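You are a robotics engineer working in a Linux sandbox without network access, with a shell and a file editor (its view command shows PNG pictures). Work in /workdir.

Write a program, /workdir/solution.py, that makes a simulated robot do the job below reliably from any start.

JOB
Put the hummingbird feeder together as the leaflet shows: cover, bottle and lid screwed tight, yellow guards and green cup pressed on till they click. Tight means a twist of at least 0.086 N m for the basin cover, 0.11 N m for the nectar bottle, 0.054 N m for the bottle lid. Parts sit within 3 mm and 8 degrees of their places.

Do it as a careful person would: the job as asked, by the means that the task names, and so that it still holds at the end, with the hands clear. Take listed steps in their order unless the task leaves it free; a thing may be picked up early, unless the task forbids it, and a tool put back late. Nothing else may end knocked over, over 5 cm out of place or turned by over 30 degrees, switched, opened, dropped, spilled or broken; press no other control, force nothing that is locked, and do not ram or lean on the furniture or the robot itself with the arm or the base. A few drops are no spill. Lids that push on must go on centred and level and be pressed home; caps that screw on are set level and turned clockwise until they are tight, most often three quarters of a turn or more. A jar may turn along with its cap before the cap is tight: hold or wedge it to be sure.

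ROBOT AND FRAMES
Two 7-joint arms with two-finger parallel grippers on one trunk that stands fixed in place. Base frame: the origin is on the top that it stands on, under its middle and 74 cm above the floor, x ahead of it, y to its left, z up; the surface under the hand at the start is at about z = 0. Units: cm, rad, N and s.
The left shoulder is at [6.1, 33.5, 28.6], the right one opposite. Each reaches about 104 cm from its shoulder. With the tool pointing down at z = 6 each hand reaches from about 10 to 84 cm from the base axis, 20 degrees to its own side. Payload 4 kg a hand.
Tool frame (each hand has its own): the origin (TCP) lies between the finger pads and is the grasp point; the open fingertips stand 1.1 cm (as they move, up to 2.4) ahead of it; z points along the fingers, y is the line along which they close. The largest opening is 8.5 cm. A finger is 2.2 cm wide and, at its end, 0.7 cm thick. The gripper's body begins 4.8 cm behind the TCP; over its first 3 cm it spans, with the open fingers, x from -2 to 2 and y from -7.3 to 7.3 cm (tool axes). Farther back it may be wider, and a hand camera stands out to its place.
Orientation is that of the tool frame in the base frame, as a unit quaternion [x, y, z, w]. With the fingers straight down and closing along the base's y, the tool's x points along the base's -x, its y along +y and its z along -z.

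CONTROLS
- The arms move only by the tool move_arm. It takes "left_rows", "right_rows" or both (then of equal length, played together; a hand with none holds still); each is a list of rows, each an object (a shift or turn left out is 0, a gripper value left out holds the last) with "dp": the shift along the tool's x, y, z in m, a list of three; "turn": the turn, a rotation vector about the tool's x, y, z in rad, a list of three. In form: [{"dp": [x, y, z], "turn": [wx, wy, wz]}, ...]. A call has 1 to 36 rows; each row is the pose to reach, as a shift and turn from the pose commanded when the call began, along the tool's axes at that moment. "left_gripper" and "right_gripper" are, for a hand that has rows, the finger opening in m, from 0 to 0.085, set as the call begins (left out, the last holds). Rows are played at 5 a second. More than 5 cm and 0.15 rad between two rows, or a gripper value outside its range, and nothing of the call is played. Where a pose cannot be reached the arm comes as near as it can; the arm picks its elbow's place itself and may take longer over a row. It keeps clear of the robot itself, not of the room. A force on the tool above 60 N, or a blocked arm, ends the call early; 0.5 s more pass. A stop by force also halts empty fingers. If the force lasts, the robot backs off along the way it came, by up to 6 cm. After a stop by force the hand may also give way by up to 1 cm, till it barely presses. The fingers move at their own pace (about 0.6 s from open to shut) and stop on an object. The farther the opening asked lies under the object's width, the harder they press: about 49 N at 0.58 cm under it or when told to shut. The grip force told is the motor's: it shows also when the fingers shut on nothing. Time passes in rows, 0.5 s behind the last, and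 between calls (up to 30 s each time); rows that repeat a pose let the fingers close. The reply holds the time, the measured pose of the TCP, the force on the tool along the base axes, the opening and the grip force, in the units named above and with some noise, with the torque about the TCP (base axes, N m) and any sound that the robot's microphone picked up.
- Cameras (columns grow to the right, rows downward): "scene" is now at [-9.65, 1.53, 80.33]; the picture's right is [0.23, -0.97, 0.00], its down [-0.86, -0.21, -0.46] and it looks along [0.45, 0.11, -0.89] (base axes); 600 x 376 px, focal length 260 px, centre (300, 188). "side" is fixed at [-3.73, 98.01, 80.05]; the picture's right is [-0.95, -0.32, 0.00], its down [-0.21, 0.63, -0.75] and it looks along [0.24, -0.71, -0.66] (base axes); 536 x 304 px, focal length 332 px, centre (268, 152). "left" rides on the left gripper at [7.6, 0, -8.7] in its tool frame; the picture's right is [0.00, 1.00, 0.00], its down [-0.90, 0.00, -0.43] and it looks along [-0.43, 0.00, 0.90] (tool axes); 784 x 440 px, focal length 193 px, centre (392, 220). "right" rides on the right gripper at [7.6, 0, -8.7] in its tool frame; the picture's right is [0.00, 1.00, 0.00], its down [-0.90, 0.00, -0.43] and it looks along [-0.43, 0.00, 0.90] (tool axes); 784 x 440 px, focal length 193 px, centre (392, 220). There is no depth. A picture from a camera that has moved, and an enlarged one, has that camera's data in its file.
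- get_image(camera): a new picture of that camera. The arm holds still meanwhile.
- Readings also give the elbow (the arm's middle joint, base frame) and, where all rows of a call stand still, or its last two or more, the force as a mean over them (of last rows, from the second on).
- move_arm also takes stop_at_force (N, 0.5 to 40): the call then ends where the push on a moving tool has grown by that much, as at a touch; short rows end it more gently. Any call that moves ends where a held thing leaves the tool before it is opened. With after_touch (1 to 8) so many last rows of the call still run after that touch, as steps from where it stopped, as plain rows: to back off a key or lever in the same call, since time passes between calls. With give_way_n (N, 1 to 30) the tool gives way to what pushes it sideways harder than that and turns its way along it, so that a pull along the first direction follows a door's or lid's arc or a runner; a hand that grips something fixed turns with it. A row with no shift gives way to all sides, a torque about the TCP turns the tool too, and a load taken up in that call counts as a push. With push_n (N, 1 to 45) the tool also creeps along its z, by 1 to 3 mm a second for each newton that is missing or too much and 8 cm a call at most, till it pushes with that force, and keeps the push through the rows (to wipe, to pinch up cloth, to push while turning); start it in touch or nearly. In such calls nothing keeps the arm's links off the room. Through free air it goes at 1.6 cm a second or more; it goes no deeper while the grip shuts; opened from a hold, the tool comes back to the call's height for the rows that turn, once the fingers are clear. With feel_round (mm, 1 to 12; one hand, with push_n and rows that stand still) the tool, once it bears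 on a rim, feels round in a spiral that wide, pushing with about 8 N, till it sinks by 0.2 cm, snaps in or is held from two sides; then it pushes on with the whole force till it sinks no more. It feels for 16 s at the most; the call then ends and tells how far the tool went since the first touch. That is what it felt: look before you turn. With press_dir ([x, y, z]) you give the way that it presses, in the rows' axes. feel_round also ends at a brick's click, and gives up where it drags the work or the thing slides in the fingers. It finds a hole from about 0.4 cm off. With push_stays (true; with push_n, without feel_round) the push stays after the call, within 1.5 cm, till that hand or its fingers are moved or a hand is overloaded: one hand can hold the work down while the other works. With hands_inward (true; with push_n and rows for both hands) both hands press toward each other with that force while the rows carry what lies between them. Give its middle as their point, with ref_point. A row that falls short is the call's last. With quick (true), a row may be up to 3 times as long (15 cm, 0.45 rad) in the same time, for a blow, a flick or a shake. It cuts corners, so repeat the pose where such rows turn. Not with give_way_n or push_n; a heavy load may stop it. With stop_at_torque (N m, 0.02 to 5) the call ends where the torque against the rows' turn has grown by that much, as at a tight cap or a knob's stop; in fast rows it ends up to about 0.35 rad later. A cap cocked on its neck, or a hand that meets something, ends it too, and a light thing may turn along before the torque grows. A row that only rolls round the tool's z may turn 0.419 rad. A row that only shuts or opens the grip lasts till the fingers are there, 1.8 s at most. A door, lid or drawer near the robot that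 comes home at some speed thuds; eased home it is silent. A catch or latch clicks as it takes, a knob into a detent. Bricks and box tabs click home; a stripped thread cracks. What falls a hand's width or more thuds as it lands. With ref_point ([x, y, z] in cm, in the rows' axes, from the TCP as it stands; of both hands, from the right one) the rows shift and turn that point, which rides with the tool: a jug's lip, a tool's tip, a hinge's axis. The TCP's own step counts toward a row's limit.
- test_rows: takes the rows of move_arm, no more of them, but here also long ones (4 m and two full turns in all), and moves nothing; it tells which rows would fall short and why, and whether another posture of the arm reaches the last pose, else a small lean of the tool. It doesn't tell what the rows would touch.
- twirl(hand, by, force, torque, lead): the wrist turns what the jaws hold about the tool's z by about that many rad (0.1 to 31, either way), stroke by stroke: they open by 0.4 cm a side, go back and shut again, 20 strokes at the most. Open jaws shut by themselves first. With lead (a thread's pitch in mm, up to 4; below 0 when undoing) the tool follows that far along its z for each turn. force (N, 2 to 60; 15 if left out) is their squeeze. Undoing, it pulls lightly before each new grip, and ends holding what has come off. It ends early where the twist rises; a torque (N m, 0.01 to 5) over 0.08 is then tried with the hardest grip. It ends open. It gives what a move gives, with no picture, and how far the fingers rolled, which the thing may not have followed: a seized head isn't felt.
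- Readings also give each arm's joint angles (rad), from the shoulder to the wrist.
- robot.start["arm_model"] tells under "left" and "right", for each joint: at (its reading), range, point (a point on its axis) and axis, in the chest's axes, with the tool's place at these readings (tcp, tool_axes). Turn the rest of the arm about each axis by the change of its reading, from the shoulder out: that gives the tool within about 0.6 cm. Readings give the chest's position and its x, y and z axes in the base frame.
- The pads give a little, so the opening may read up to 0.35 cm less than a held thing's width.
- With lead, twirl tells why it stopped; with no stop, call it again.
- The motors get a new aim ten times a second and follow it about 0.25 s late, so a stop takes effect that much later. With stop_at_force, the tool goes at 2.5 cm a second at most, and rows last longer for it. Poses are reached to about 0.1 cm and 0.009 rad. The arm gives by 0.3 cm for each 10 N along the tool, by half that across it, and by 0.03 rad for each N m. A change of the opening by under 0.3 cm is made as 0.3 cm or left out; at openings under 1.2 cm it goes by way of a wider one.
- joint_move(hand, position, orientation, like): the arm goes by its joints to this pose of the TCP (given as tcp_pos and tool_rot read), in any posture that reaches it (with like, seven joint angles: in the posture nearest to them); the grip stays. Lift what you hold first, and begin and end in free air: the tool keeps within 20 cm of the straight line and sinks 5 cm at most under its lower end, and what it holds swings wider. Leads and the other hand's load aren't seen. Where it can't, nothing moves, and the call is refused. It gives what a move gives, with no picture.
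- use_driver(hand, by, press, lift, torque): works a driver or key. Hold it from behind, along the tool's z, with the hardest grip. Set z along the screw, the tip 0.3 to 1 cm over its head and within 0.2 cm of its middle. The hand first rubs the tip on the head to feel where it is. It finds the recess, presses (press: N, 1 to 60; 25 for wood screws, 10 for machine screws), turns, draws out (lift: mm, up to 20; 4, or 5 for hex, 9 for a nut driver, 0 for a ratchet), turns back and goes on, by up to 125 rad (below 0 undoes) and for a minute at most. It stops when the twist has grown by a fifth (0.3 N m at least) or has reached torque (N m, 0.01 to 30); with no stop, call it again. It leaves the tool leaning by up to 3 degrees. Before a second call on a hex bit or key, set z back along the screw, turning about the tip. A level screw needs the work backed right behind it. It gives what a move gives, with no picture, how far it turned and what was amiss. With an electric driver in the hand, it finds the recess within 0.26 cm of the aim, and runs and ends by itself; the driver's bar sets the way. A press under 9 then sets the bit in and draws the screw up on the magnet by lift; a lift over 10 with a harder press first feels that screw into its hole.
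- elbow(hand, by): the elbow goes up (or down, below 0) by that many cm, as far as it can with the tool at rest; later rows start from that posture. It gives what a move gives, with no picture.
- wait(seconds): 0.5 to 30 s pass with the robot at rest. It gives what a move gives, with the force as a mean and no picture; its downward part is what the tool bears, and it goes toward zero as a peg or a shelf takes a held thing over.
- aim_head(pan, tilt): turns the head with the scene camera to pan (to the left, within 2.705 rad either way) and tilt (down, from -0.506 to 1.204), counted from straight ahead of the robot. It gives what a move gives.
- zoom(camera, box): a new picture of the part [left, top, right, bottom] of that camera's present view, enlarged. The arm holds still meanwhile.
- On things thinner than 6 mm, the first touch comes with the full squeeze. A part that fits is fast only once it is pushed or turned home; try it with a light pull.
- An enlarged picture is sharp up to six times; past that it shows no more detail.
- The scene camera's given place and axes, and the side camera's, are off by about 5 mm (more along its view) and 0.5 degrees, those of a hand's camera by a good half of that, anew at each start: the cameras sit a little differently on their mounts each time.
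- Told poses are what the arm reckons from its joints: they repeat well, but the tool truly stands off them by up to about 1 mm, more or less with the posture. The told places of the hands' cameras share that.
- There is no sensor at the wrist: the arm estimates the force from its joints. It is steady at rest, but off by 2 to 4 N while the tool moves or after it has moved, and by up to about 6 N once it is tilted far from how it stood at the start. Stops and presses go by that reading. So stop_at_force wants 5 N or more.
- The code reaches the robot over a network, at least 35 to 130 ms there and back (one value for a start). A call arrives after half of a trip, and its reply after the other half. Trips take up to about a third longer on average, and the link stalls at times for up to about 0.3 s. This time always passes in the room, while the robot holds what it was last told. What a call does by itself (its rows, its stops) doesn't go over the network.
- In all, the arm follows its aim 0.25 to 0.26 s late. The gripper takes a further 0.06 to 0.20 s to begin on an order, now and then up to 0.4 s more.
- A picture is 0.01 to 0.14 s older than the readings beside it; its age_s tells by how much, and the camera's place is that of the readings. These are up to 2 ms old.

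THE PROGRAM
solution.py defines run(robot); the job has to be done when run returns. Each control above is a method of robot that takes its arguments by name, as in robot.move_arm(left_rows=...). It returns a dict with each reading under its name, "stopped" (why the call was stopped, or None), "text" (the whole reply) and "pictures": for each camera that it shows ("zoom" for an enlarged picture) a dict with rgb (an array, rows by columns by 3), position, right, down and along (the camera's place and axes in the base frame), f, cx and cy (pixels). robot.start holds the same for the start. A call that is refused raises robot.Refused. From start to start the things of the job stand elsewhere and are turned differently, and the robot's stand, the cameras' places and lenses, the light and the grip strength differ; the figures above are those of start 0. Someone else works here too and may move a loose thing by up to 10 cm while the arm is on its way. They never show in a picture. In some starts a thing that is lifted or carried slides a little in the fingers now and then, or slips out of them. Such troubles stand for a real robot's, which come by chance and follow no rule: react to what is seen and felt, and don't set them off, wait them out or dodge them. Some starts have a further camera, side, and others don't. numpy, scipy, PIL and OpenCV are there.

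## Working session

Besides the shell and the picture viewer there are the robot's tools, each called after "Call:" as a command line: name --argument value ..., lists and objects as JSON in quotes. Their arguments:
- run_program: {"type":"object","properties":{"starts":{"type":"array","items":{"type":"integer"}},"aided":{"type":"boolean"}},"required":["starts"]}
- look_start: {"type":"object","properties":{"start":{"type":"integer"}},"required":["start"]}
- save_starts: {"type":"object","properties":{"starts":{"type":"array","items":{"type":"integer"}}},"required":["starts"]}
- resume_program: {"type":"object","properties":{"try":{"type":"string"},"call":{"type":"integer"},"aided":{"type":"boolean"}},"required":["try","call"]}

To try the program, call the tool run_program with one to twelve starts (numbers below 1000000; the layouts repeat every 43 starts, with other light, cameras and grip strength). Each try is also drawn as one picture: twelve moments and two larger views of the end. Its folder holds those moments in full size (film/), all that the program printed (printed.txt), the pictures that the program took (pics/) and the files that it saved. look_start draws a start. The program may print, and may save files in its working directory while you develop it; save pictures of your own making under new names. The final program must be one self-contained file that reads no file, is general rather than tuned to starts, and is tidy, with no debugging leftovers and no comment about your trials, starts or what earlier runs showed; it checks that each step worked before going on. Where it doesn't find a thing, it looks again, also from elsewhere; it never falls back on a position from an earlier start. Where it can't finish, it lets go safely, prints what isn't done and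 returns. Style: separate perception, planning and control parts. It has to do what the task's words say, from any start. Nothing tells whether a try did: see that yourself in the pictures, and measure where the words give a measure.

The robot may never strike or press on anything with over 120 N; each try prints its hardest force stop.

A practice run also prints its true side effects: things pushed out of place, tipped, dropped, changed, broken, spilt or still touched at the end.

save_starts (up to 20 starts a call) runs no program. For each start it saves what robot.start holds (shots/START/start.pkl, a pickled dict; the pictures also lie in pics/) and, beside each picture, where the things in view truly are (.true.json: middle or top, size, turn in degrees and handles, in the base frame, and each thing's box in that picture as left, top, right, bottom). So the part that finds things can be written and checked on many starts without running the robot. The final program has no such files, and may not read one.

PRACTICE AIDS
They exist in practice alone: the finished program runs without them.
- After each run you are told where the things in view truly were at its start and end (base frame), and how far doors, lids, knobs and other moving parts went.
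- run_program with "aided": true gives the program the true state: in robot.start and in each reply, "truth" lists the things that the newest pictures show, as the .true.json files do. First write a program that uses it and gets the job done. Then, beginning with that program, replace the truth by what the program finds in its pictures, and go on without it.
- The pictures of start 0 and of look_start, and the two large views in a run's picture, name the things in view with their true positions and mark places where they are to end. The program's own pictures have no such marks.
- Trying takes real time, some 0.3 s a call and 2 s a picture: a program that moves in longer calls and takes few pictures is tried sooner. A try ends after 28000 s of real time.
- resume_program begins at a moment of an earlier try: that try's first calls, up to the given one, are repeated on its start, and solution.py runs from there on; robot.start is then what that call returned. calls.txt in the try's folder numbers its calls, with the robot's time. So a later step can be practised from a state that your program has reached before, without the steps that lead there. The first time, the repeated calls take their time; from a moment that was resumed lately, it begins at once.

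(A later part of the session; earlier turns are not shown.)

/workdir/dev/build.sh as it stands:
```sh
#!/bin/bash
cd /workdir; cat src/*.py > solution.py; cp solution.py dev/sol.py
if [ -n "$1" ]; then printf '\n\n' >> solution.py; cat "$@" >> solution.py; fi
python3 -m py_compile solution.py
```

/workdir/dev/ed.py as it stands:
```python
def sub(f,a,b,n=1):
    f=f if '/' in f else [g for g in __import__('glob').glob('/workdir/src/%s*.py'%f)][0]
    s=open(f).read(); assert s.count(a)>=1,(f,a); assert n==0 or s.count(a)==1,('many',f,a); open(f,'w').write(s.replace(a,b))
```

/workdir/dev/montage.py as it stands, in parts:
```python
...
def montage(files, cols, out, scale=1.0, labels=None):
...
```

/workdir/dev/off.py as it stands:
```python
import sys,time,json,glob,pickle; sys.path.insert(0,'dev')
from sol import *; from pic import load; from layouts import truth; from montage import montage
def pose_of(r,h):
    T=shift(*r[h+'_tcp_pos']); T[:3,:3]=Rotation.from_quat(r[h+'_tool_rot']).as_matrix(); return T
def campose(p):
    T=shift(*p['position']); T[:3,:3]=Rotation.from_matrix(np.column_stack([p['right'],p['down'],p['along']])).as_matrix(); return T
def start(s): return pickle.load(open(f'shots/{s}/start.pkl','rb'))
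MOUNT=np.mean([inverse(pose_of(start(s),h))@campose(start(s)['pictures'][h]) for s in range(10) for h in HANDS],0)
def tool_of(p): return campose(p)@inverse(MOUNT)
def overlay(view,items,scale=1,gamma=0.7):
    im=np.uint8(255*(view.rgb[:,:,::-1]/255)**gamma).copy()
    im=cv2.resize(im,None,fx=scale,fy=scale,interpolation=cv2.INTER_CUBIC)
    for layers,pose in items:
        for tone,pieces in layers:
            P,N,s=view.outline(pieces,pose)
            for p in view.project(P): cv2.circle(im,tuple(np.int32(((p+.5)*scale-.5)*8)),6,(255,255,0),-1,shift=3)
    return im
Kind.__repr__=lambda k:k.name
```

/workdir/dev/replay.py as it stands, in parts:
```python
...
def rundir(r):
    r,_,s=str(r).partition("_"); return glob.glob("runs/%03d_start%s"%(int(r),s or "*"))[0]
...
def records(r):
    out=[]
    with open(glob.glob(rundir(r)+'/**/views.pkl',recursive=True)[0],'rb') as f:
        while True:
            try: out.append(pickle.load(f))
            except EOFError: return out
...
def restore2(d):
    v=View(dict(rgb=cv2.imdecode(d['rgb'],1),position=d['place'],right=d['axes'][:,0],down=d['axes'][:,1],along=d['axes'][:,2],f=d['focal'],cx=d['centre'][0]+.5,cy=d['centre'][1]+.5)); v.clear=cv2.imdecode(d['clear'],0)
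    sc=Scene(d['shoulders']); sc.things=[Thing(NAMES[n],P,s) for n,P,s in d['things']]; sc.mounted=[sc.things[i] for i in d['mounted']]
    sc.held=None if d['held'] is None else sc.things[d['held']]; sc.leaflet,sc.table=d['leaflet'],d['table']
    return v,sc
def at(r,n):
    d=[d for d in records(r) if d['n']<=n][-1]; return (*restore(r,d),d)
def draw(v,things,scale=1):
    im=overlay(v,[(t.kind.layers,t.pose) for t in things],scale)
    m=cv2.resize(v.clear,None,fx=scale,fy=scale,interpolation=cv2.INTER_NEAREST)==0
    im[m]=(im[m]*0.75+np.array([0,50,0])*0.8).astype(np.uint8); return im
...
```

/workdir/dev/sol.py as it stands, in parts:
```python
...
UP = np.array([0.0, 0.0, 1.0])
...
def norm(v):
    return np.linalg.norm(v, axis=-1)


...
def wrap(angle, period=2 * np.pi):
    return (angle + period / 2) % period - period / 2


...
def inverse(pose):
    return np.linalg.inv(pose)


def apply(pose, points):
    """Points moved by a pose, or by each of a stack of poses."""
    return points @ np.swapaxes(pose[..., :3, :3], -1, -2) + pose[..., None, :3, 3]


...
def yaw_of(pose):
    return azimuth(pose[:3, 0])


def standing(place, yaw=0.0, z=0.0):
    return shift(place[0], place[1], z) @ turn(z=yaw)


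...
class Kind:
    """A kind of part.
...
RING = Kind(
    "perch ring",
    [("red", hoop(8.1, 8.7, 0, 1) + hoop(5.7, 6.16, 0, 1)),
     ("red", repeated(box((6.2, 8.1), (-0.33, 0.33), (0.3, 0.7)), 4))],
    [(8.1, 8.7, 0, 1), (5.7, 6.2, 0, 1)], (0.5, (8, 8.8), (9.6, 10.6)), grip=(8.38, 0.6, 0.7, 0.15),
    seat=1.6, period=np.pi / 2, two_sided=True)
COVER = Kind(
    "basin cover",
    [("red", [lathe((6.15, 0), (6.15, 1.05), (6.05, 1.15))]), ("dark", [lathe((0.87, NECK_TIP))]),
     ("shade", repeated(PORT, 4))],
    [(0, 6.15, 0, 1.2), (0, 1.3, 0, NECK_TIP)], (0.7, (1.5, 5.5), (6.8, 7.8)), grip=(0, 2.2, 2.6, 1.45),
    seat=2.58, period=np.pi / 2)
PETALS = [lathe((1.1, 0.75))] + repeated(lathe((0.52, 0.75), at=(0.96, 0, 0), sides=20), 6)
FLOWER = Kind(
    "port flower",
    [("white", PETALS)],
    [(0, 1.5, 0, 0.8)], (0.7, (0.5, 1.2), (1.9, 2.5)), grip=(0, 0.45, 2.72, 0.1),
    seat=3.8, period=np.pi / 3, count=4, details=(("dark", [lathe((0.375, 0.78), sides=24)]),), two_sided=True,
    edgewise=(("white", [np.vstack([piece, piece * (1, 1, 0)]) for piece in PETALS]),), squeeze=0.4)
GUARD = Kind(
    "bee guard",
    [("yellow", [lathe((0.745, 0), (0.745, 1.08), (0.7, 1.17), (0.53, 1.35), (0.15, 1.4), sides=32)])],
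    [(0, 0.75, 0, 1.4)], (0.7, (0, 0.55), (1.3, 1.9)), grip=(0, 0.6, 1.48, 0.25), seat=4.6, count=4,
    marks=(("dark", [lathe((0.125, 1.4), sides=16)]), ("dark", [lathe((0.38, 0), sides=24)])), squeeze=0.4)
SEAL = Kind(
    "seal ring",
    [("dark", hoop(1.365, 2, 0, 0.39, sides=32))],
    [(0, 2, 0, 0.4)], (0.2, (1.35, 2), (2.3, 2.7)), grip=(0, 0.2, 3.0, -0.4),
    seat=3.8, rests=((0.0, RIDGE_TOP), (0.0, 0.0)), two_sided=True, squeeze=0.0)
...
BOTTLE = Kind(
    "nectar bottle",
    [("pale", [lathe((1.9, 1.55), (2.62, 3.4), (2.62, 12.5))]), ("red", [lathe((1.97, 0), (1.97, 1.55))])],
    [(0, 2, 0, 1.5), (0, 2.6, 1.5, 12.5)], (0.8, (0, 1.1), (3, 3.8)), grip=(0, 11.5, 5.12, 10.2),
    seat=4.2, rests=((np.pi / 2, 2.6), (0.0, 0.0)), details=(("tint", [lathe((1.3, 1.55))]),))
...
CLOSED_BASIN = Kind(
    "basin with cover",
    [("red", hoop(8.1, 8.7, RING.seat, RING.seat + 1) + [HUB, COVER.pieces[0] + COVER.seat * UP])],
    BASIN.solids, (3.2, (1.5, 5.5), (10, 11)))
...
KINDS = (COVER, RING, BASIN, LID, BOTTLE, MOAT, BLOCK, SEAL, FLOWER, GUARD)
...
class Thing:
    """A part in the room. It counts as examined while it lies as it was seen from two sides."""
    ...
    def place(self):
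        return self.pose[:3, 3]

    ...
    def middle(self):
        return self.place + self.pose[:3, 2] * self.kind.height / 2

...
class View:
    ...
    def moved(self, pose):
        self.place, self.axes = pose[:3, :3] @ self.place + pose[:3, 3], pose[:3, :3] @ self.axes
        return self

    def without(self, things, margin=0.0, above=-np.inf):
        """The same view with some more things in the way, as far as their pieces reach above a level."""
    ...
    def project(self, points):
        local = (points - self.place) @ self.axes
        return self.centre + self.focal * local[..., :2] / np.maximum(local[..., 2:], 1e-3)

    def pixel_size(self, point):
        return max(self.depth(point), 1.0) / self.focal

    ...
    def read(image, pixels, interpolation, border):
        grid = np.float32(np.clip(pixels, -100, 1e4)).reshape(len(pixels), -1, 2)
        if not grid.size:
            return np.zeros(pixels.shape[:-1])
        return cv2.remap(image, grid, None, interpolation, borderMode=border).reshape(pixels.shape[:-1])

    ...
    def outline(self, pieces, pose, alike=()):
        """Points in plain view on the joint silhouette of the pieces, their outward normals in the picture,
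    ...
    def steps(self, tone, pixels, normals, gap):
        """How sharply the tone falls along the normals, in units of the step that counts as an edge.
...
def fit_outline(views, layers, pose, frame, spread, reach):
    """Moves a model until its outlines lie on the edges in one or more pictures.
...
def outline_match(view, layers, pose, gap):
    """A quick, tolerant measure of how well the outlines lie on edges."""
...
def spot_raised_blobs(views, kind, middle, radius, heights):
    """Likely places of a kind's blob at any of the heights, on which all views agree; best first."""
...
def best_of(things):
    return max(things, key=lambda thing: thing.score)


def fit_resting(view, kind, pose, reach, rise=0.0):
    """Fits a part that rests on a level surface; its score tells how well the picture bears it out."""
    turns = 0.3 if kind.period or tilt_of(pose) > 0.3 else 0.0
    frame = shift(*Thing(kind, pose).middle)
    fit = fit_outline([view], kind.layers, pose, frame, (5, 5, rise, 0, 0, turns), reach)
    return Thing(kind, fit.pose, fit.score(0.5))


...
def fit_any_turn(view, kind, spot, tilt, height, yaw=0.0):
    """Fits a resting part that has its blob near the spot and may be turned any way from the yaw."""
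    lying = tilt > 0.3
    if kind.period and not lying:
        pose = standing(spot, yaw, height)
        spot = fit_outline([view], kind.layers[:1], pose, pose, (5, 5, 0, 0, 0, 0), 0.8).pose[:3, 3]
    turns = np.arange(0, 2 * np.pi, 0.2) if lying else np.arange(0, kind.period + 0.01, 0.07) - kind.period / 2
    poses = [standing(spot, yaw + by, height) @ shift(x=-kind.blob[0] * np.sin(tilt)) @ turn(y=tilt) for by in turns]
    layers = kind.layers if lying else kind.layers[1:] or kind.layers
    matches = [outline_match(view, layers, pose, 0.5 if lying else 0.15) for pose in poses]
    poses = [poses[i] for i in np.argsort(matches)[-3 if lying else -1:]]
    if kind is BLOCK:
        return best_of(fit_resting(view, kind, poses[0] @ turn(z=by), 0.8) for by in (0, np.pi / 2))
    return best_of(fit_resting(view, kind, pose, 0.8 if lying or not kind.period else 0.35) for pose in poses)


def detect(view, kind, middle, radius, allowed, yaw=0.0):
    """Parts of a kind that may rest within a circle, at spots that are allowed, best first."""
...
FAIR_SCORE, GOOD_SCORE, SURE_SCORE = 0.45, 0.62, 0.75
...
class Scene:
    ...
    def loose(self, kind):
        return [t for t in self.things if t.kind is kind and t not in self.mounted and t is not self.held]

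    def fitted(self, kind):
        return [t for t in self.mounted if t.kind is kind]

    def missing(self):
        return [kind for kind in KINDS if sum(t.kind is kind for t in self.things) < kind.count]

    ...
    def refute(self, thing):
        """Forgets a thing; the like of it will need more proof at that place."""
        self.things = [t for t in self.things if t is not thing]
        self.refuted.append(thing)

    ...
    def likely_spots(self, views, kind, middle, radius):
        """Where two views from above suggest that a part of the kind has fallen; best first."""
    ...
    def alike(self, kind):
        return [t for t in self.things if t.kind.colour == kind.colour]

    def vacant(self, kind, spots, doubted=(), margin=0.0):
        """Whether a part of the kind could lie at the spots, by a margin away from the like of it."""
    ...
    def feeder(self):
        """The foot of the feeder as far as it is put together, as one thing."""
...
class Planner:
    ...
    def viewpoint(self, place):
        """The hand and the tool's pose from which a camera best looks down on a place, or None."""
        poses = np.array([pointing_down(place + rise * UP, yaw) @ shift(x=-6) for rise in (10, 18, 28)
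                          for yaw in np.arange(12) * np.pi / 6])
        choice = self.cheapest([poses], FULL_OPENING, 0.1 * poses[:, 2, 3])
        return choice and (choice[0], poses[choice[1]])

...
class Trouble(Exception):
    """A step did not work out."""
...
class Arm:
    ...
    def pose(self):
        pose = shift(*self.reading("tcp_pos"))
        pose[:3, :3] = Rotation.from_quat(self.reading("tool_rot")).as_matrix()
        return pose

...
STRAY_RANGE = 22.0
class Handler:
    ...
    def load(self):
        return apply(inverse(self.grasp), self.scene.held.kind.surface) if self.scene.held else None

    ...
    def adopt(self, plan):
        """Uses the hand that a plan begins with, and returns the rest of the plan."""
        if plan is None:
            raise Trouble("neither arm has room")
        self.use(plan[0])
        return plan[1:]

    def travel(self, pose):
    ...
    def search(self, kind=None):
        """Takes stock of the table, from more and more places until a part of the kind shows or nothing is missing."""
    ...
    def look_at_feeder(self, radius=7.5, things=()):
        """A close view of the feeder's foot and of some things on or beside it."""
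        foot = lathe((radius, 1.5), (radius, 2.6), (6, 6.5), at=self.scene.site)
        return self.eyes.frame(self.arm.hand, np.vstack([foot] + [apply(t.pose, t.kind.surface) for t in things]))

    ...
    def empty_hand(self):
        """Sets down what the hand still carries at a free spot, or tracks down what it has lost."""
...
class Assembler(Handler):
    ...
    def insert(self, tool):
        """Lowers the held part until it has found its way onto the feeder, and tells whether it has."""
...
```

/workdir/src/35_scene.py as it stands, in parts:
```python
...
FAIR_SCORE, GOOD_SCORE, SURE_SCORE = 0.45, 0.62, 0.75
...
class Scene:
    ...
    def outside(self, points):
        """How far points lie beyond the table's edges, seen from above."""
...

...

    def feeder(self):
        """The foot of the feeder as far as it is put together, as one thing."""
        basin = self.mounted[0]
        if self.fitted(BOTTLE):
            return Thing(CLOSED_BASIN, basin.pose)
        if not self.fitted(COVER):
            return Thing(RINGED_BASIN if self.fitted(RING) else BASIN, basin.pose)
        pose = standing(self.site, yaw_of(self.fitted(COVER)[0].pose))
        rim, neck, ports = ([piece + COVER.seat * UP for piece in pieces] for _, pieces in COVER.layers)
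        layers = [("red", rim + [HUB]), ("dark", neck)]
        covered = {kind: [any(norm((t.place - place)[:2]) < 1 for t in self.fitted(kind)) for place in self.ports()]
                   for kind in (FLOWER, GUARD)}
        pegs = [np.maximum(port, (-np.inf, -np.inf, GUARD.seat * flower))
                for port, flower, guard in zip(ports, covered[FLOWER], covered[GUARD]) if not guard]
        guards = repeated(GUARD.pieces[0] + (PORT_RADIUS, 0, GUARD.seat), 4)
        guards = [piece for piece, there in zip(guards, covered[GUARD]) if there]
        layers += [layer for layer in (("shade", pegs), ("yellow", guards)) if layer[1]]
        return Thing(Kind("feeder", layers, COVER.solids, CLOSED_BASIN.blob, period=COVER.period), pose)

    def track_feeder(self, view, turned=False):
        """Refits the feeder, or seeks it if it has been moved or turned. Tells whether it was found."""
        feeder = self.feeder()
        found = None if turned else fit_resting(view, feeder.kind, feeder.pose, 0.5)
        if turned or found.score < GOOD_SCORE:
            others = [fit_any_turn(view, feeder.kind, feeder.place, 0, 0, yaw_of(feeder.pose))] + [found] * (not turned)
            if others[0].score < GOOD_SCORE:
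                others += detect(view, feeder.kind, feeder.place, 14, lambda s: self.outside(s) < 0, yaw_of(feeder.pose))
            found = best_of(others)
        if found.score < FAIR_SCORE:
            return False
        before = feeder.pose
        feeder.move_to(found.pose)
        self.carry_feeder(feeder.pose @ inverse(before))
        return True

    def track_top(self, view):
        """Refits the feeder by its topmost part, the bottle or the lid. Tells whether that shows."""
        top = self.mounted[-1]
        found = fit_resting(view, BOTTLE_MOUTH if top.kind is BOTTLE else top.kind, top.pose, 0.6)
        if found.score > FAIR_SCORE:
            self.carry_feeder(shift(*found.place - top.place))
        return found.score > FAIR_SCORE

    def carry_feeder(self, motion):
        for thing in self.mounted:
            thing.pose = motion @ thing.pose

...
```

```bash
cd /workdir && python3 - <<'E'
import sys; sys.path.insert(0,'dev')
from ed import sub
sub('35', '''        return Thing(Kind("feeder", layers, COVER.solids, CLOSED_BASIN.blob, period=COVER.period), pose)
''', '''        petals = [apply(inverse(pose) @ flower.pose, piece) for flower in self.fitted(FLOWER) for piece in PETALS]
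        return Thing(Kind("feeder", layers, COVER.solids, CLOSED_BASIN.blob, marks=(("white", petals),),
                          period=2 * np.pi if petals else COVER.period), pose)
''')
E
dev/build.sh; cat > dev/t_yaw.py <<'E'
from replay import *
import re
out=[]
for r in sys.argv[1:]:
    ns=[int(l.split()[0]) for l in open(rundir(r)+'/printed.txt') if '< track_feeder' in l]
    recs=records(r); off=None
    for n in ns:
        d=[d for d in recs if d['n']<=n][-1]
        if 'rgb' not in d: continue
        v,sc=restore2(d)
        if not sc.fitted(COVER) or sc.fitted(BOTTLE): continue
        tr=[t for t in d['truth'] if t['name']=='basin cover']
        if not tr: continue
        tr=tr[0]
        near=[t for t in sc.things if t not in sc.mounted and (t is sc.held or norm((t.middle-sc.site)[:2])<6)]
        v=v.without(near,0.01)
        f=sc.feeder(); t0=time.time()
        spot=fit_outline([v],f.kind.layers[:1],f.pose,f.pose,(5,5,0,0,0,0),0.8).pose[:3,3]
        turns=np.arange(-np.pi,np.pi,0.07)
        m=np.array([outline_match(v,[*f.kind.layers[2:],*f.kind.marks],standing(spot,yaw_of(f.pose)+b),0.15) for b in turns])
        true=wrap(np.radians(tr['yaw'])-yaw_of(f.pose),np.pi/2)
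        e=np.abs(wrap(turns-true)); e4=np.abs(wrap(turns-true,np.pi/2))
        out.append((r,n,len(sc.fitted(FLOWER)),len(sc.fitted(GUARD)),np.degrees(true),m[e<0.06].max(),m[e4>0.13].max(),m[(e4<0.13)&(e>1)].max(),time.time()-t0))
    records.cache_clear()
pickle.dump(out,open('/tmp/yaw_%s.pkl'%sys.argv[1],'wb'))
E
(python3 dev/t_yaw.py 61_10 61_12 61_14 61_17 61_2 61_4 65_9 65_13 65_19 & python3 dev/t_yaw.py 62_10 62_11 62_12 62_2 62_25 62_6 62_7 65_23; wait); python3 - <<'E'
import pickle,numpy as np
o=pickle.load(open('/tmp/yaw_61_10.pkl','rb'))+pickle.load(open('/tmp/yaw_62_10.pkl','rb'))
print(len(o), 'time',np.mean([x[-1] for x in o]))
import collections
g=collections.defaultdict(list)
for x in o: g[x[2:4]].append(x)
for k in sorted(g):
    a=np.array([x[4:8] for x in g[k]]); print(k,len(a),'true %.2f..%.2f'%(a[:,1].min(),np.median(a[:,1])),'margin off min %.2f med %.2f'%((a[:,1]-a[:,2]).min(),np.median(a[:,1]-a[:,2])),'margin quarter min %.2f med %.2f'%((a[:,1]-a[:,3]).min(),np.median(a[:,1]-a[:,3])))
for x in o:
    if x[5]-x[6]<0.08 or abs(x[4])>4 or (x[2] and x[5]-x[7]<-0.1): print(x[:4],np.round(x[4:8],2))
E
```

```text
426 time 0.16709710846484546
(0, 0) 34 true 0.61..0.70 margin off min 0.04 med 0.19 margin quarter min -0.14 med -0.02
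(1, 0) 34 true 1.43..1.66 margin off min 0.95 med 1.14 margin quarter min 0.73 med 0.95
(2, 0) 38 true 1.49..1.64 margin off min 0.89 med 1.13 margin quarter min -0.11 med 0.58
(3, 0) 43 true 0.37..1.73 margin off min -0.17 med 1.05 margin quarter min -0.23 med 0.35
(3, 1) 5 true 1.10..1.35 margin off min 0.49 med 0.68 margin quarter min 0.03 med 0.27
(3, 2) 5 true 1.72..2.05 margin off min 0.86 med 1.32 margin quarter min 0.31 med 0.40
(3, 3) 16 true 1.38..1.69 margin off min 0.52 med 0.88 margin quarter min -0.09 med 0.30
(4, 0) 51 true 0.03..1.63 margin off min -0.05 med 0.88 margin quarter min -0.06 med 0.13
(4, 1) 45 true 1.88..2.36 margin off min 1.10 med 1.64 margin quarter min 0.56 med 1.02
(4, 2) 45 true 1.70..2.36 margin off min 0.81 med 1.60 margin quarter min 0.33 med 0.68
(4, 3) 42 true 1.35..2.21 margin off min 0.46 med 1.35 margin quarter min -0.44 med 0.63
(4, 4) 68 true 0.83..1.41 margin off min 0.66 med 1.29 margin quarter min -0.81 med 0.25
('61_10', 316, 4, 3) [0.39 1.55 0.81 1.91]
('61_10', 408, 4, 4) [-29.85   1.28   0.13   1.23]
('61_12', 175, 2, 0) [-9.98  1.64  0.74  1.23]
('61_14', 117, 0, 0) [0.42 0.68 0.64 0.82]
('61_14', 126, 0, 0) [0.06 0.73 0.69 0.78]
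('61_14', 165, 2, 0) [0.19 1.58 0.62 1.68]
('61_14', 289, 4, 3) [-0.14  1.61  0.83  1.93]
('61_17', 316, 4, 3) [0.27 1.54 0.93 1.94]
('61_17', 408, 4, 4) [-29.64   1.27   0.16   1.12]
('61_2', 288, 4, 3) [-0.    1.54  0.86  1.74]
('61_2', 384, 4, 4) [38.15  1.1   0.15  1.32]
('61_4', 293, 4, 3) [0.38 1.47 0.86 1.79]
('61_4', 395, 4, 4) [-31.77   1.6    0.08   1.56]
('65_9', 641, 4, 4) [-30.07   1.46   0.15   1.19]
('65_13', 784, 4, 4) [22.92  0.83  0.17  1.64]
('65_19', 250, 3, 0) [13.29  1.71  0.77  1.44]
('65_19', 359, 3, 0) [18.73  1.17  0.62  1.19]
('65_19', 369, 3, 0) [11.19  1.12  0.6   1.17]
('65_19', 397, 3, 0) [-10.79   1.22   0.69   1.1 ]
('65_19', 406, 3, 0) [20.91  0.37  0.54  0.6 ]
('65_19', 454, 3, 0) [10.29  0.5   0.5   0.6 ]
('65_19', 545, 3, 0) [-0.17  1.07  0.53  1.29]
('65_19', 553, 3, 0) [-0.33  0.92  0.59  1.1 ]
('62_10', 331, 4, 3) [-0.    1.54  0.89  1.77]
('62_10', 441, 4, 4) [-30.27   1.12   0.27   1.08]
('62_11', 296, 4, 3) [-0.02  1.61  0.9   1.85]
('62_11', 405, 4, 4) [-25.17   1.39   0.21   1.01]
('62_12', 378, 4, 3) [-0.    1.55  0.85  1.84]
('62_2', 351, 4, 3) [-0.44  1.49  0.9   1.75]
('62_25', 293, 4, 3) [-0.09  1.73  0.72  1.9 ]
('62_25', 305, 4, 4) [1.93 1.28 0.13 1.49]
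('62_25', 407, 4, 4) [-31.65   1.46   0.16   1.13]
('62_6', 369, 4, 4) [-30.89   1.48   0.13   1.19]
('62_7', 185, 2, 0) [8.55 1.77 0.62 1.15]
('62_7', 303, 4, 3) [-0.34  1.35  0.89  1.79]
('62_7', 435, 4, 4) [-22.08   1.1    0.16   1.05]
('65_23', 243, 4, 0) [-35.12   0.06   0.09   0.08]
('65_23', 277, 4, 0) [-35.12   0.09   0.13   0.1 ]
('65_23', 278, 4, 0) [-35.12   0.08   0.12   0.1 ]
('65_23', 294, 4, 0) [-35.12   0.09   0.12   0.1 ]
('65_23', 295, 4, 0) [-35.12   0.09   0.11   0.1 ]
('65_23', 311, 4, 0) [-35.12   0.1    0.12   0.11]
('65_23', 312, 4, 0) [-35.12   0.1    0.12   0.11]
('65_23', 332, 4, 0) [-3.512e+01  3.000e-02  8.000e-02  5.000e-02]
('65_23', 333, 4, 0) [-3.512e+01  3.000e-02  8.000e-02  4.000e-02]
('65_23', 349, 4, 0) [-3.512e+01  3.000e-02  8.000e-02  5.000e-02]
('65_23', 350, 4, 0) [-3.512e+01  3.000e-02  8.000e-02  4.000e-02]
('65_23', 366, 4, 0) [-3.512e+01  3.000e-02  9.000e-02  5.000e-02]
('65_23', 367, 4, 0) [-35.12   0.04   0.08   0.04]
('65_23', 383, 4, 0) [-35.12   0.04   0.08   0.04]
('65_23', 384, 4, 0) [-3.512e+01  3.000e-02  8.000e-02  4.000e-02]
('65_23', 402, 4, 0) [-35.12   0.1    0.13   0.12]
('65_23', 403, 4, 0) [-35.12   0.09   0.13   0.11]
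('65_23', 1856, 4, 0) [-35.12   0.14   0.19   0.2 ]
('65_23', 1857, 4, 0) [-35.12   0.15   0.19   0.19]
('65_23', 1873, 4, 0) [-35.12   0.16   0.2    0.18]
('65_23', 1874, 4, 0) [-35.12   0.16   0.2    0.17]
```

```bash
cd /workdir && cat > /tmp/a.py <<'E'
import sys; sys.path.insert(0,"dev")
from replay import *
ims=[]
for r,n in (('61_14',117),('61_14',126),('62_7',140),('61_4',110)):
    ns=[int(l.split()[0]) for l in open(rundir(r)+'/printed.txt') if '< track_feeder' in l]
    for k in ns:
        v,sc,d=at(r,k)
        if sc.fitted(COVER) and (k>=n or r!='61_14'): break
    print(r,k); ims.append(np.uint8(255*(v.rgb[:,:,::-1]/255)**0.7))
montage(ims,2,'view/m.png',0.8)
E
python3 /tmp/a.py
```

```text
61_14 117
61_14 126
62_7 138
61_4 124
```

View /workdir/view/m.png

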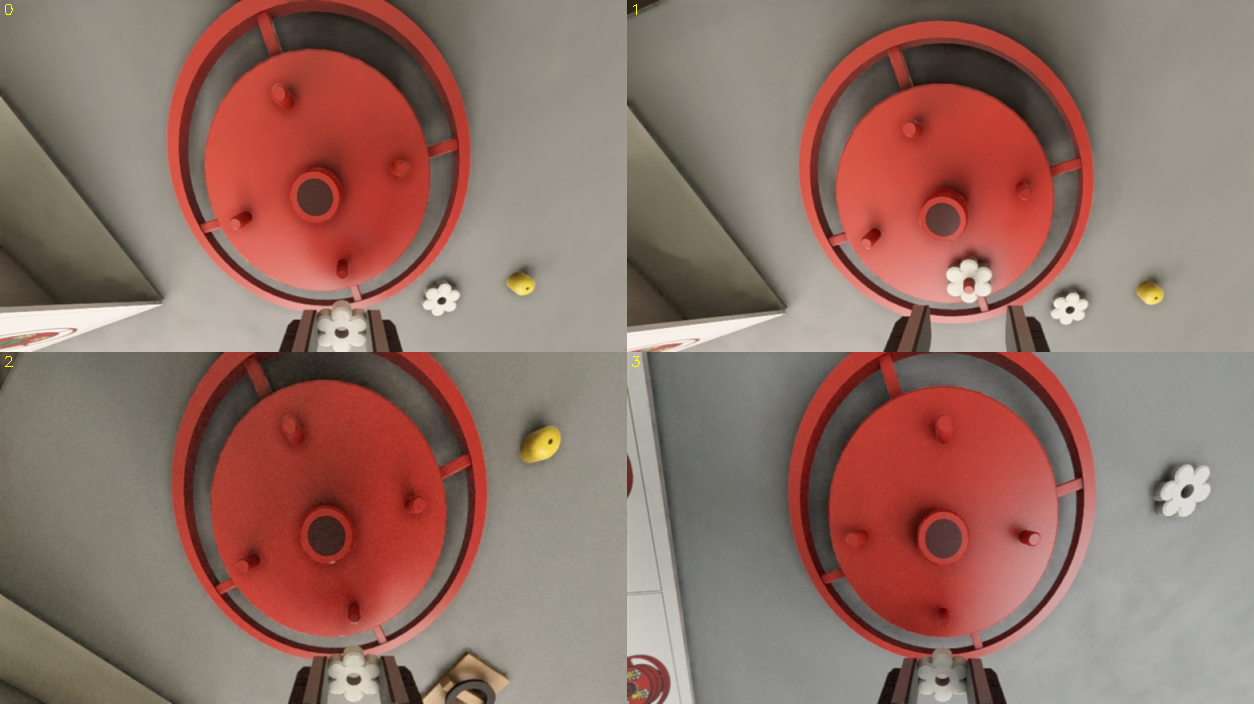

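```bash
cd /workdir && cat > /tmp/a.py <<'E'
import sys; sys.path.insert(0,"dev")
from replay import *
np.set_printoptions(precision=2,suppress=True,linewidth=200)
for r,n in (('61_14',117),('61_14',126),('62_7',138),('61_4',124)):
    v,sc,d=at(r,n); f=sc.feeder()
    turns=np.arange(0,np.pi/2+.01,0.07)-np.pi/4
    print(np.array([outline_match(v,f.kind.layers[2:],standing(f.place,yaw_of(f.pose)+b),0.15) for b in turns]))
    def om(pose):
        p,nn,_=v.outline(f.kind.layers[2][1],pose); s=v.steps('shade',v.project(p),nn,max(1.5,0.07/v.pixel_size(p[0]))); return np.tanh(s/3).mean()
    print('   ',np.array([om(standing(f.place,yaw_of(f.pose)+b)) for b in turns]))
E
python3 /tmp/a.py
```

```text
[0.09 0.09 0.07 0.08 0.08 0.09 0.12 0.22 0.34 0.55 0.75 0.79 0.65 0.6  0.34 0.26 0.15 0.12 0.1  0.09 0.09 0.09 0.09]
    [0.05 0.05 0.05 0.04 0.05 0.05 0.06 0.12 0.22 0.37 0.48 0.66 0.45 0.38 0.2  0.14 0.07 0.07 0.06 0.05 0.06 0.04 0.05]
[0.06 0.07 0.06 0.06 0.09 0.13 0.22 0.28 0.34 0.56 0.65 0.74 0.69 0.55 0.39 0.36 0.26 0.24 0.18 0.14 0.08 0.07 0.06]
    [0.04 0.04 0.04 0.04 0.05 0.08 0.15 0.16 0.25 0.38 0.41 0.66 0.47 0.39 0.24 0.25 0.17 0.16 0.12 0.08 0.05 0.04 0.03]
[0.14 0.13 0.14 0.15 0.18 0.14 0.2  0.26 0.38 0.48 0.72 0.76 0.68 0.68 0.43 0.41 0.27 0.24 0.19 0.18 0.15 0.15 0.18]
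    [0.11 0.09 0.1  0.11 0.11 0.1  0.12 0.16 0.24 0.34 0.47 0.61 0.56 0.47 0.28 0.25 0.14 0.15 0.12 0.12 0.11 0.11 0.12]
[0.09 0.09 0.09 0.1  0.11 0.12 0.13 0.15 0.28 0.37 0.58 0.73 0.68 0.56 0.38 0.25 0.15 0.1  0.1  0.11 0.09 0.1  0.1 ]
    [0.07 0.06 0.07 0.07 0.07 0.08 0.08 0.09 0.17 0.24 0.35 0.61 0.47 0.37 0.22 0.15 0.1  0.07 0.07 0.07 0.07 0.07 0.07]
```

```bash
cd /workdir && python3 - <<'E'
import sys; sys.path.insert(0,'dev')
from ed import sub
sub('30', '''    layers = kind.layers if lying else kind.layers[1:] or kind.layers
''', '''    layers = kind.layers if lying else [*kind.layers[1:], *kind.marks] or kind.layers
''')
sub('35', '''    def feeder(self):
        """The foot of the feeder as far as it is put together, as one thing."""''', '''    def feeder(self, period=COVER.period):
        """The foot of the feeder as far as it is put together, as one thing whose turn is sought within a period."""''')
sub('35', '''        return Thing(Kind("feeder", layers, COVER.solids, CLOSED_BASIN.blob, marks=(("white", petals),),
                          period=2 * np.pi if petals else COVER.period), pose)
''', '''        return Thing(Kind("feeder", layers, COVER.solids, CLOSED_BASIN.blob, period=period, marks=(("white", petals),)), pose)
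''')
s=open('src/35_scene.py').read()
a=s.index('    def track_feeder('); b=s.index('    def track_top(')
s=s[:a]+'''    def track_feeder(self, view, radius=14):
        """Refits the feeder, or seeks it within a radius if it has been moved. Tells whether it was found."""
        feeder = self.feeder()
        before = feeder.pose
        found = fit_any_turn(view, feeder.kind, feeder.place, 0, 0, yaw_of(before))
        if found.score < GOOD_SCORE:
            others = detect(view, self.feeder(2 * np.pi).kind, feeder.place, radius, lambda s: self.outside(s) < 0, yaw_of(before))
            found = best_of([found] + others)
        if found.score > FAIR_SCORE:
            self.carry_feeder(found.pose @ inverse(before))
        return found.score > FAIR_SCORE

'''+s[b:]
open('src/35_scene.py','w').write(s)
E
dev/build.sh; cat > dev/t_yaw.py <<'E'
from replay import *
out=[]
for r in sys.argv[1:]:
    ns=[int(l.split()[0]) for l in open(rundir(r)+'/printed.txt') if '< track_feeder' in l]
    recs=records(r); off=None
    for n in ns:
        d=[d for d in recs if d['n']<=n][-1]
        if 'rgb' not in d: continue
        v,sc=restore2(d)
        tr=[t for t in d['truth'] if t['name']==('basin cover' if sc.fitted(COVER) else 'feeder basin')]
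        if not tr: continue
        tr=tr[0]
        near=[t for t in sc.things if t not in sc.mounted and (t is sc.held or norm((t.middle-sc.site)[:2])<6 and t.kind is not RING)]
        if any(t.kind is COVER and t is not sc.held for t in near) or any(t.kind is BOTTLE and t is not sc.held for t in near): continue
        v=v.without(near+sc.tower,0.01)
        f=sc.feeder(); t0=time.time()
        a=fit_resting(v,f.kind,f.pose,0.5); b=fit_any_turn(v,f.kind,f.place,0,0,yaw_of(f.pose))
        ty=lambda t: np.degrees(wrap(np.radians(tr['yaw'])-yaw_of(t.pose),np.pi/2))*bool(f.kind.period)
        out.append((r,n,len(sc.mounted),a.score,b.score,norm(a.place-b.place),norm(a.place[:2]-tr['centre'][:2]),norm(b.place[:2]-tr['centre'][:2]),ty(a),ty(b)))
    records.cache_clear()
pickle.dump(out,open('/tmp/yaw_%s.pkl'%sys.argv[1],'wb'))
E
(python3 dev/t_yaw.py 61_10 61_12 61_14 61_17 61_2 61_4 65_9 65_13 65_19 & python3 dev/t_yaw.py 62_10 62_11 62_12 62_2 62_25 62_6 62_7; wait); python3 - <<'E'
import pickle,numpy as np
o=pickle.load(open('/tmp/yaw_61_10.pkl','rb'))+pickle.load(open('/tmp/yaw_62_10.pkl','rb'))
a=np.array([x[2:] for x in o]); print(len(o),np.percentile(a[:,3],[50,90,99]).round(3),np.percentile(abs(a[:,6]-a[:,7]),[50,90,99]).round(2), np.percentile(abs(a[:,7]),[50,90,99]).round(2))
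for x in o:
    if x[5]>0.03 or abs(x[8]-x[9])>0.5 or x[4]<x[3]-0.05 or x[4]<0.62: print(x[:3],np.round(x[3:],2))
E
```

```text
481 [0.    0.001 0.026] [0.   0.02 9.9 ] [0.24 0.67 1.  ]
('61_12', 94, 2) [ 0.51  0.51  0.    0.08  0.08 -0.   -0.  ]
('61_12', 175, 5) [ 1.700e-01  8.400e-01  6.700e-01  6.700e-01  1.000e-02 -1.105e+01
 -0.000e+00]
('61_14', 89, 2) [0.51 0.51 0.   0.13 0.13 0.   0.  ]
('61_2', 93, 2) [ 0.59  0.59  0.    0.03  0.03 -0.   -0.  ]
('61_4', 93, 2) [0.46 0.46 0.   0.09 0.09 0.   0.  ]
('65_9', 58, 2) [0.49 0.49 0.   0.12 0.12 0.   0.  ]
('65_13', 74, 2) [0.51 0.5  0.   0.1  0.1  0.   0.  ]
('65_19', 77, 2) [0.5  0.5  0.   0.01 0.01 0.   0.  ]
('65_19', 250, 6) [ 0.76  0.74  0.    0.08  0.08 14.81  0.61]
('65_19', 359, 6) [ 7.500e-01  7.400e-01  1.000e-02  8.000e-02  9.000e-02  1.519e+01
 -2.000e-01]
('65_19', 369, 6) [ 0.74  0.71  0.01  0.02  0.03  9.21 -0.41]
('65_19', 397, 6) [  0.61   0.78   0.04   0.07   0.02 -11.98  -0.09]
('65_19', 406, 6) [ 0.13  0.14  0.22  1.54  1.45 20.08  5.61]
('65_19', 454, 6) [ 0.1   0.14  0.58  0.77  1.34  8.61 -0.34]
('62_11', 78, 2) [ 0.58  0.58  0.    0.08  0.08 -0.   -0.  ]
('62_12', 75, 2) [ 0.54  0.55  0.    0.12  0.12 -0.   -0.  ]
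('62_2', 94, 2) [ 0.52  0.52  0.    0.06  0.06 -0.   -0.  ]
('62_25', 75, 2) [0.46 0.46 0.   0.06 0.06 0.   0.  ]
('62_6', 72, 2) [ 0.57  0.57  0.    0.04  0.04 -0.   -0.  ]
('62_7', 109, 2) [0.59 0.59 0.   0.1  0.1  0.   0.  ]
('62_7', 147, 3) [ 0.87  0.87  0.01  0.09  0.09 -0.29 -0.92]
('62_7', 185, 5) [ 0.2   0.79  0.98  0.95  0.09  7.76 -0.6 ]
```

```bash
cd /workdir && grep -h "< track_feeder" runs/06[1-5]_start*/printed.txt | grep basin | awk '{print $NF}' | sort | tr '\n' ' '; cat > /tmp/a.py <<'E'
import sys; sys.path.insert(0,"dev")
from replay import *
ims=[]
for r,n in (('61_4',93),('62_25',75)):
    v,sc,d=at(r,n); v=v.without([sc.held],0.01); f=sc.feeder()
    fit=fit_outline([v],f.kind.layers,f.pose,f.pose,(5,5,0,0,0,0),0.5); print(fit.sizes,fit.seen,fit.support)
    ims.append(draw(v,[Thing(f.kind,fit.pose)]))
montage(ims,2,'view/m.png',0.8)
E
python3 /tmp/a.py
```

```text
0.46 0.46 0.48 0.48 0.49 0.50 0.51 0.51 0.51 0.52 0.52 0.53 0.55 0.57 0.58 0.59 0.59 0.68 0.69 0.75 0.75 0.77 0.77 0.77 0.78 0.78 0.78 0.78 0.79 0.80 0.80 0.80 0.80 0.81 0.81 0.82 0.83 0.85 0.85 0.85 0.88 0.88 0.89 0.90 0.93 0.93 0.93 0.95 0.95 0.97 0.98 0.98 0.98 0.98 0.98 0.98 1.00 1.00 1.00 1.00 1.00 [312. 337.] [0.36217949 0.5578635 ] [0.51327434 0.72340426]
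[325. 343.] [0.34769231 0.52186589] [0.55752212 0.73184358]
```

View /workdir/view/m.png

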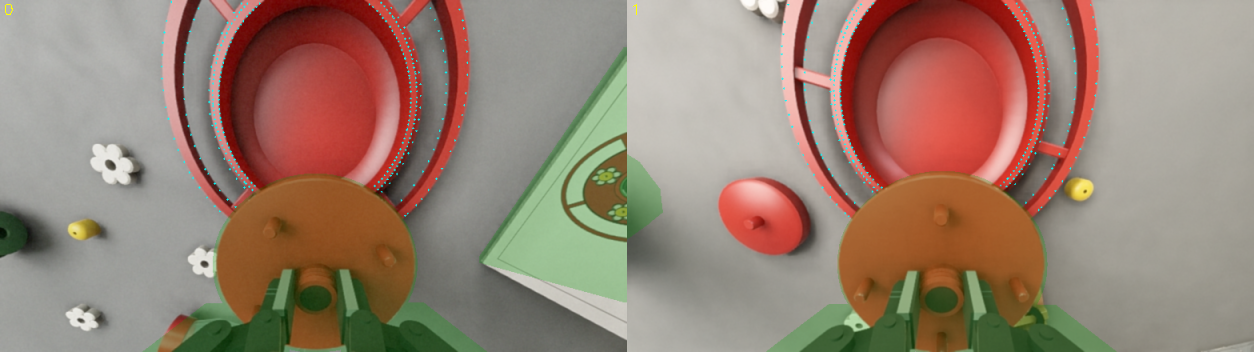

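```bash
cd /workdir && python3 - <<'E'
import sys; sys.path.insert(0,'dev')
from ed import sub
sub('35','FAIR_SCORE, GOOD_SCORE, SURE_SCORE = 0.45, 0.62, 0.75','WEAK_SCORE, FAIR_SCORE, GOOD_SCORE, SURE_SCORE = 0.35, 0.45, 0.62, 0.75')
sub('35','''            others = detect(view, self.feeder(2 * np.pi).kind, feeder.place, radius, lambda s: self.outside(s) < 0, yaw_of(before))
            found = best_of([found] + others)
        if found.score > FAIR_SCORE:
            self.carry_feeder(found.pose @ inverse(before))
        return found.score > FAIR_SCORE
''','''            view, kind = view.without(self.loose(COVER)), self.feeder(2 * np.pi).kind
            found = best_of([found] + detect(view, kind, feeder.place, radius, lambda s: self.outside(s) < 0, yaw_of(before)))
        if found.score > WEAK_SCORE:
            self.carry_feeder(found.pose @ inverse(before))
        return found.score > WEAK_SCORE
''')
sub('35','''        spots = spot_raised_blobs(views, kind, middle, radius, heights)
        return spots[self.outside(spots) < 0]
''','''        spots = spot_raised_blobs(views, kind, middle, radius, heights)
        resting = [t for view in views for t in detect(view, kind, middle, radius, lambda s: self.vacant(kind, s))]
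        if resting and best_of(resting).score > SURE_SCORE:
            first = apply(best_of(resting).pose, kind.blob[0] * UP)
            spots = np.vstack([first, spots[norm((spots - first)[:, :2]) > 1]])
        return spots[self.outside(spots) < 0]
''')
sub('55','''    def view_pair(self''','''    def find_feeder(self):
        """Looks down on the feeder, and from higher up round its last place if it has gone."""
        scene = self.scene
        top = max(thing.place[2] + thing.kind.height for thing in scene.mounted)
        for rise, radius in ((top, 10), (top + 15, 35)):
            self.travel(*self.adopt(self.planner.viewpoint(scene.site + rise * UP)))
            if scene.track_feeder(self.look_at_feeder(radius).without(scene.tower), radius):
                return

    def view_pair(self''')
sub('55','''        scene.refute(thing)
        size =''','''        scene.refute(thing)
        if scene.mounted and norm(middle - scene.site) < STRAY_RANGE:
            self.find_feeder()
        size =''')
sub('55','''            scene.track_feeder(self.look_at_feeder(12).without(scene.tower))
''','')
sub('60','''                raise Trouble("the feeder is not where it was")
''','''                self.empty_hand()
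                self.find_feeder()
                raise Trouble("the feeder is not where it was")
''')
sub('60',', turned=True)',')')
E
dev/build.sh; cat > dev/t_spots.py <<'E'
from replay import *
import sol,re
np.set_printoptions(precision=1,suppress=True,linewidth=200)
for r in sys.argv[1:]:
    L=open(rundir(r)+'/printed.txt').read().split('\n'); recs=records(r); jobs=[]
    for l in L:
        if '> track_down' in l: m=re.search(r'track_down (\w+) \[\s*([-\d.]+)\s+([-\d.]+)\s*\]',l); last=(m[1],float(m[2]),float(m[3]))
        if '< likely_spots' in l: jobs.append((int(l.split()[0]),last))
    for n,(nm,x,y) in jobs:
        ds=[d for d in recs if d['n']<=n][-2:]
        if 'rgb' not in ds[0]: continue
        vs=[restore2(d)[0] for d in ds]; sc=restore2(ds[1])[1]; mid=np.array([x,y,0.])
        tr=[t for d in ds[::-1] for t in d['truth']]
        ks=[k for k in KINDS if k.name.endswith(nm)]
        if len(ks)>1: ks=[k for k in ks if k in sc.missing()] or ks
        kind=ks[0] if nm!='ring' or not sc.fitted(RING) else SEAL
        sc.things=[t for t in sc.things if not (t.kind is kind and t not in sc.mounted and norm(t.middle[:2]-mid[:2])<0.05)]
        tr=[t for t in tr if t['name']==kind.name and all(norm(o.middle[:2]-t['centre'][:2])>0.8 for o in sc.things if o.kind is kind)]
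        if not tr: print(r,n,kind.name,'no truth'); continue
        t0=time.time(); sp=sc.likely_spots(vs,kind,mid,STRAY_RANGE); dt=time.time()-t0
        def ok(s,t):
            d=norm(s[:2]-t['centre'][:2]); return d<1.2 if not (kind.height>3 and 20<t['tilt']<160) else abs(d-(kind.height/2-kind.blob[0]))<1.5
        rank=[i for i,s in enumerate(sp) if any(ok(s,t) for t in tr)][:1]
        if rank!=[0]: print(r,n,kind.name,rank,len(sp),tr[0]['centre'],tr[0]['tilt'],'dist %.0f'%norm(mid[:2]-tr[0]['centre'][:2]),'%.1fs'%dt,sp[:3].round(1).tolist())
    print(r,len(jobs),'done'); records.cache_clear()
E
(python3 dev/t_spots.py 65_9 65_13 65_19 > /tmp/o1 & python3 dev/t_spots.py 65_23 62_7 62_10 62_12 62_2 61_10 61_12 61_14 61_2 > /tmp/o2; wait); cat /tmp/o1 /tmp/o2
```

```text
65_9 12 done
65_13 106 port flower no truth
65_13 364 bee guard no truth
65_13 458 bee guard no truth
65_13 477 bee guard no truth
65_13 637 nectar bottle [] 5 [42.7, -3.4, 6.3] 0 dist 0 0.9s [[28.8, -10.4, 1.9], [37.5, -17.9, 3.5], [33.3, -10.7, 1.9]]
65_13 834 ant moat [] 0 [65.4, -29.0, 2.4] 81 dist 24 0.3s []
65_13 19 done
65_19 494 bee guard no truth
65_19 948 bee guard [] 1 [77.0, -6.1, 0.7] 90 dist 21 0.9s [[49.3, -12.9, 5.5]]
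65_19 1671 nectar bottle [] 6 [44.7, -23.5, 2.5] 90 dist 5 0.4s [[47.0, -13.7, 2.7], [53.0, -17.3, 1.5], [59.6, -10.4, 5.1]]
65_19 40 done
65_23 47 perch ring [] 1 [56.4, 17.4, 2.3] 12 dist 2 0.6s [[56.2, 16.2, 2.3]]
65_23 1433 nectar bottle [7] 9 [51.7, 5.0, 6.3] 0 dist 2 1.1s [[48.6, -16.9, 3.9], [54.9, -12.1, 4.3], [54.0, -16.3, 3.1]]
65_23 1767 nectar bottle [] 10 [51.7, 4.9, 6.3] 0 dist 1 1.2s [[50.2, -16.3, 4.3], [53.8, -13.3, 4.7], [55.0, -11.2, 5.5]]
65_23 18 done
62_7 3 done
62_10 1 done
62_12 711 nectar bottle [] 7 [10.4, 3.4, 2.6] 90 dist 34 0.5s [[32.6, -32.4, 2.3], [28.1, -17.1, 1.5], [25.4, -17.4, 1.9]]
62_12 843 nectar bottle [] 7 [10.4, 3.4, 2.6] 90 dist 34 0.6s [[32.6, -32.4, 2.3], [28.4, -17.1, 1.1], [26.6, -17.4, 1.9]]
62_12 976 nectar bottle [] 7 [10.4, 3.4, 2.6] 90 dist 34 0.5s [[32.6, -32.4, 2.3], [28.4, -17.1, 2.3], [27.8, -33.6, 2.3]]
62_12 1111 nectar bottle [] 9 [10.4, 3.4, 2.6] 90 dist 34 0.7s [[32.6, -32.4, 2.3], [30.2, -33.6, 1.9], [29.3, -17.1, 2.3]]
62_12 7 done
62_2 11 done
61_10 481 ant moat [] 1 [32.9, 54.8, -71.6] 81 dist 34 0.4s [[52.4, 34.3, 4.7]]
61_10 622 ant moat [] 0 [36.1, 79.2, -71.6] 81 dist 58 0.5s []
61_10 765 ant moat [] 0 [36.1, 79.2, -71.6] 81 dist 58 0.6s []
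61_10 908 ant moat [] 0 [36.1, 79.2, -71.6] 81 dist 58 0.5s []
61_10 1051 ant moat [] 0 [36.1, 79.2, -71.6] 81 dist 58 0.5s []
61_10 1194 ant moat [] 0 [36.1, 79.2, -71.6] 81 dist 58 0.5s []
61_10 1337 ant moat [] 0 [36.1, 79.2, -71.6] 81 dist 58 0.5s []
61_10 1480 ant moat [] 0 [36.1, 79.2, -71.6] 81 dist 58 0.5s []
61_10 1623 ant moat [] 0 [36.1, 79.2, -71.6] 81 dist 58 0.5s []
61_10 1766 ant moat [] 1 [36.1, 79.2, -71.6] 81 dist 58 0.5s [[40.4, 24.1, 2.7]]
61_10 11 done
61_12 2 done
61_14 2 done
61_2 2 done
```

```bash
cd /workdir && cat > /tmp/a.py <<'E'
import sys; sys.path.insert(0,"dev")
from replay import *
np.set_printoptions(precision=2,suppress=True,linewidth=200)
ims=[]
for r,n,P in (('65_13',637,standing((42.7,-3.4))),('65_23',1433,standing((51.7,5.0))),('65_19',1671,None)):
    ds=[d for d in records(r) if d['n']<=n][-2:]
    for d in ds:
        v,sc=restore2(d); sc.things=[t for t in sc.things if t.kind is not BOTTLE]
        tr=[t for t in d['truth'] if t['name']==BOTTLE.name][0]; mid=np.array([*tr['centre'][:2],0])
        v=v.without(sc.alike(BOTTLE),0.006)
        found=detect(v,BOTTLE,mid,22,lambda s: sc.vacant(BOTTLE,s))
        print(r,tr['centre'],[(t.middle.round(1).tolist(),round(t.score,2)) for t in found[:3]], P is not None and fit_resting(v,BOTTLE,P,0.8).score)
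        ims.append(draw(v,found[:1]))
montage(ims,2,'view/m.png',0.8)
E
python3 /tmp/a.py
```

```text
65_13 [42.7, -3.4, 6.3] [([39.1, -5.5, 2.6], 0.37), ([36.1, -15.0, 2.6], 0.36), ([40.0, -4.9, 2.6], 0.32)] 0.9192841052122364
65_13 [42.7, -3.4, 6.3] [([42.8, -3.3, 6.2], 0.87), ([45.4, -1.8, 2.6], 0.25), ([45.4, -1.8, 2.6], 0.25)] 0.8717043310651833
65_23 [51.7, 5.0, 6.3] [([49.7, -13.0, 6.2], 0.43), ([54.7, -17.9, 2.6], 0.42), ([43.8, -16.9, 2.6], 0.42)] 0.7226874762715361
65_23 [51.7, 5.0, 6.3] [([51.6, 4.9, 6.2], 0.8), ([54.1, -16.7, 2.6], 0.47), ([58.5, -13.4, 6.2], 0.38)] 0.8044596912935638
65_19 [44.7, -23.5, 2.5] [([35.3, -21.8, 2.6], 0.38), ([34.2, -18.3, 6.2], 0.22), ([34.1, -16.2, 2.6], 0.19)] False
65_19 [44.7, -23.5, 2.5] [([36.6, -21.8, 2.6], 0.49), ([36.9, -20.5, 2.6], 0.19), ([38.2, -21.3, 2.6], 0.18)] False
```

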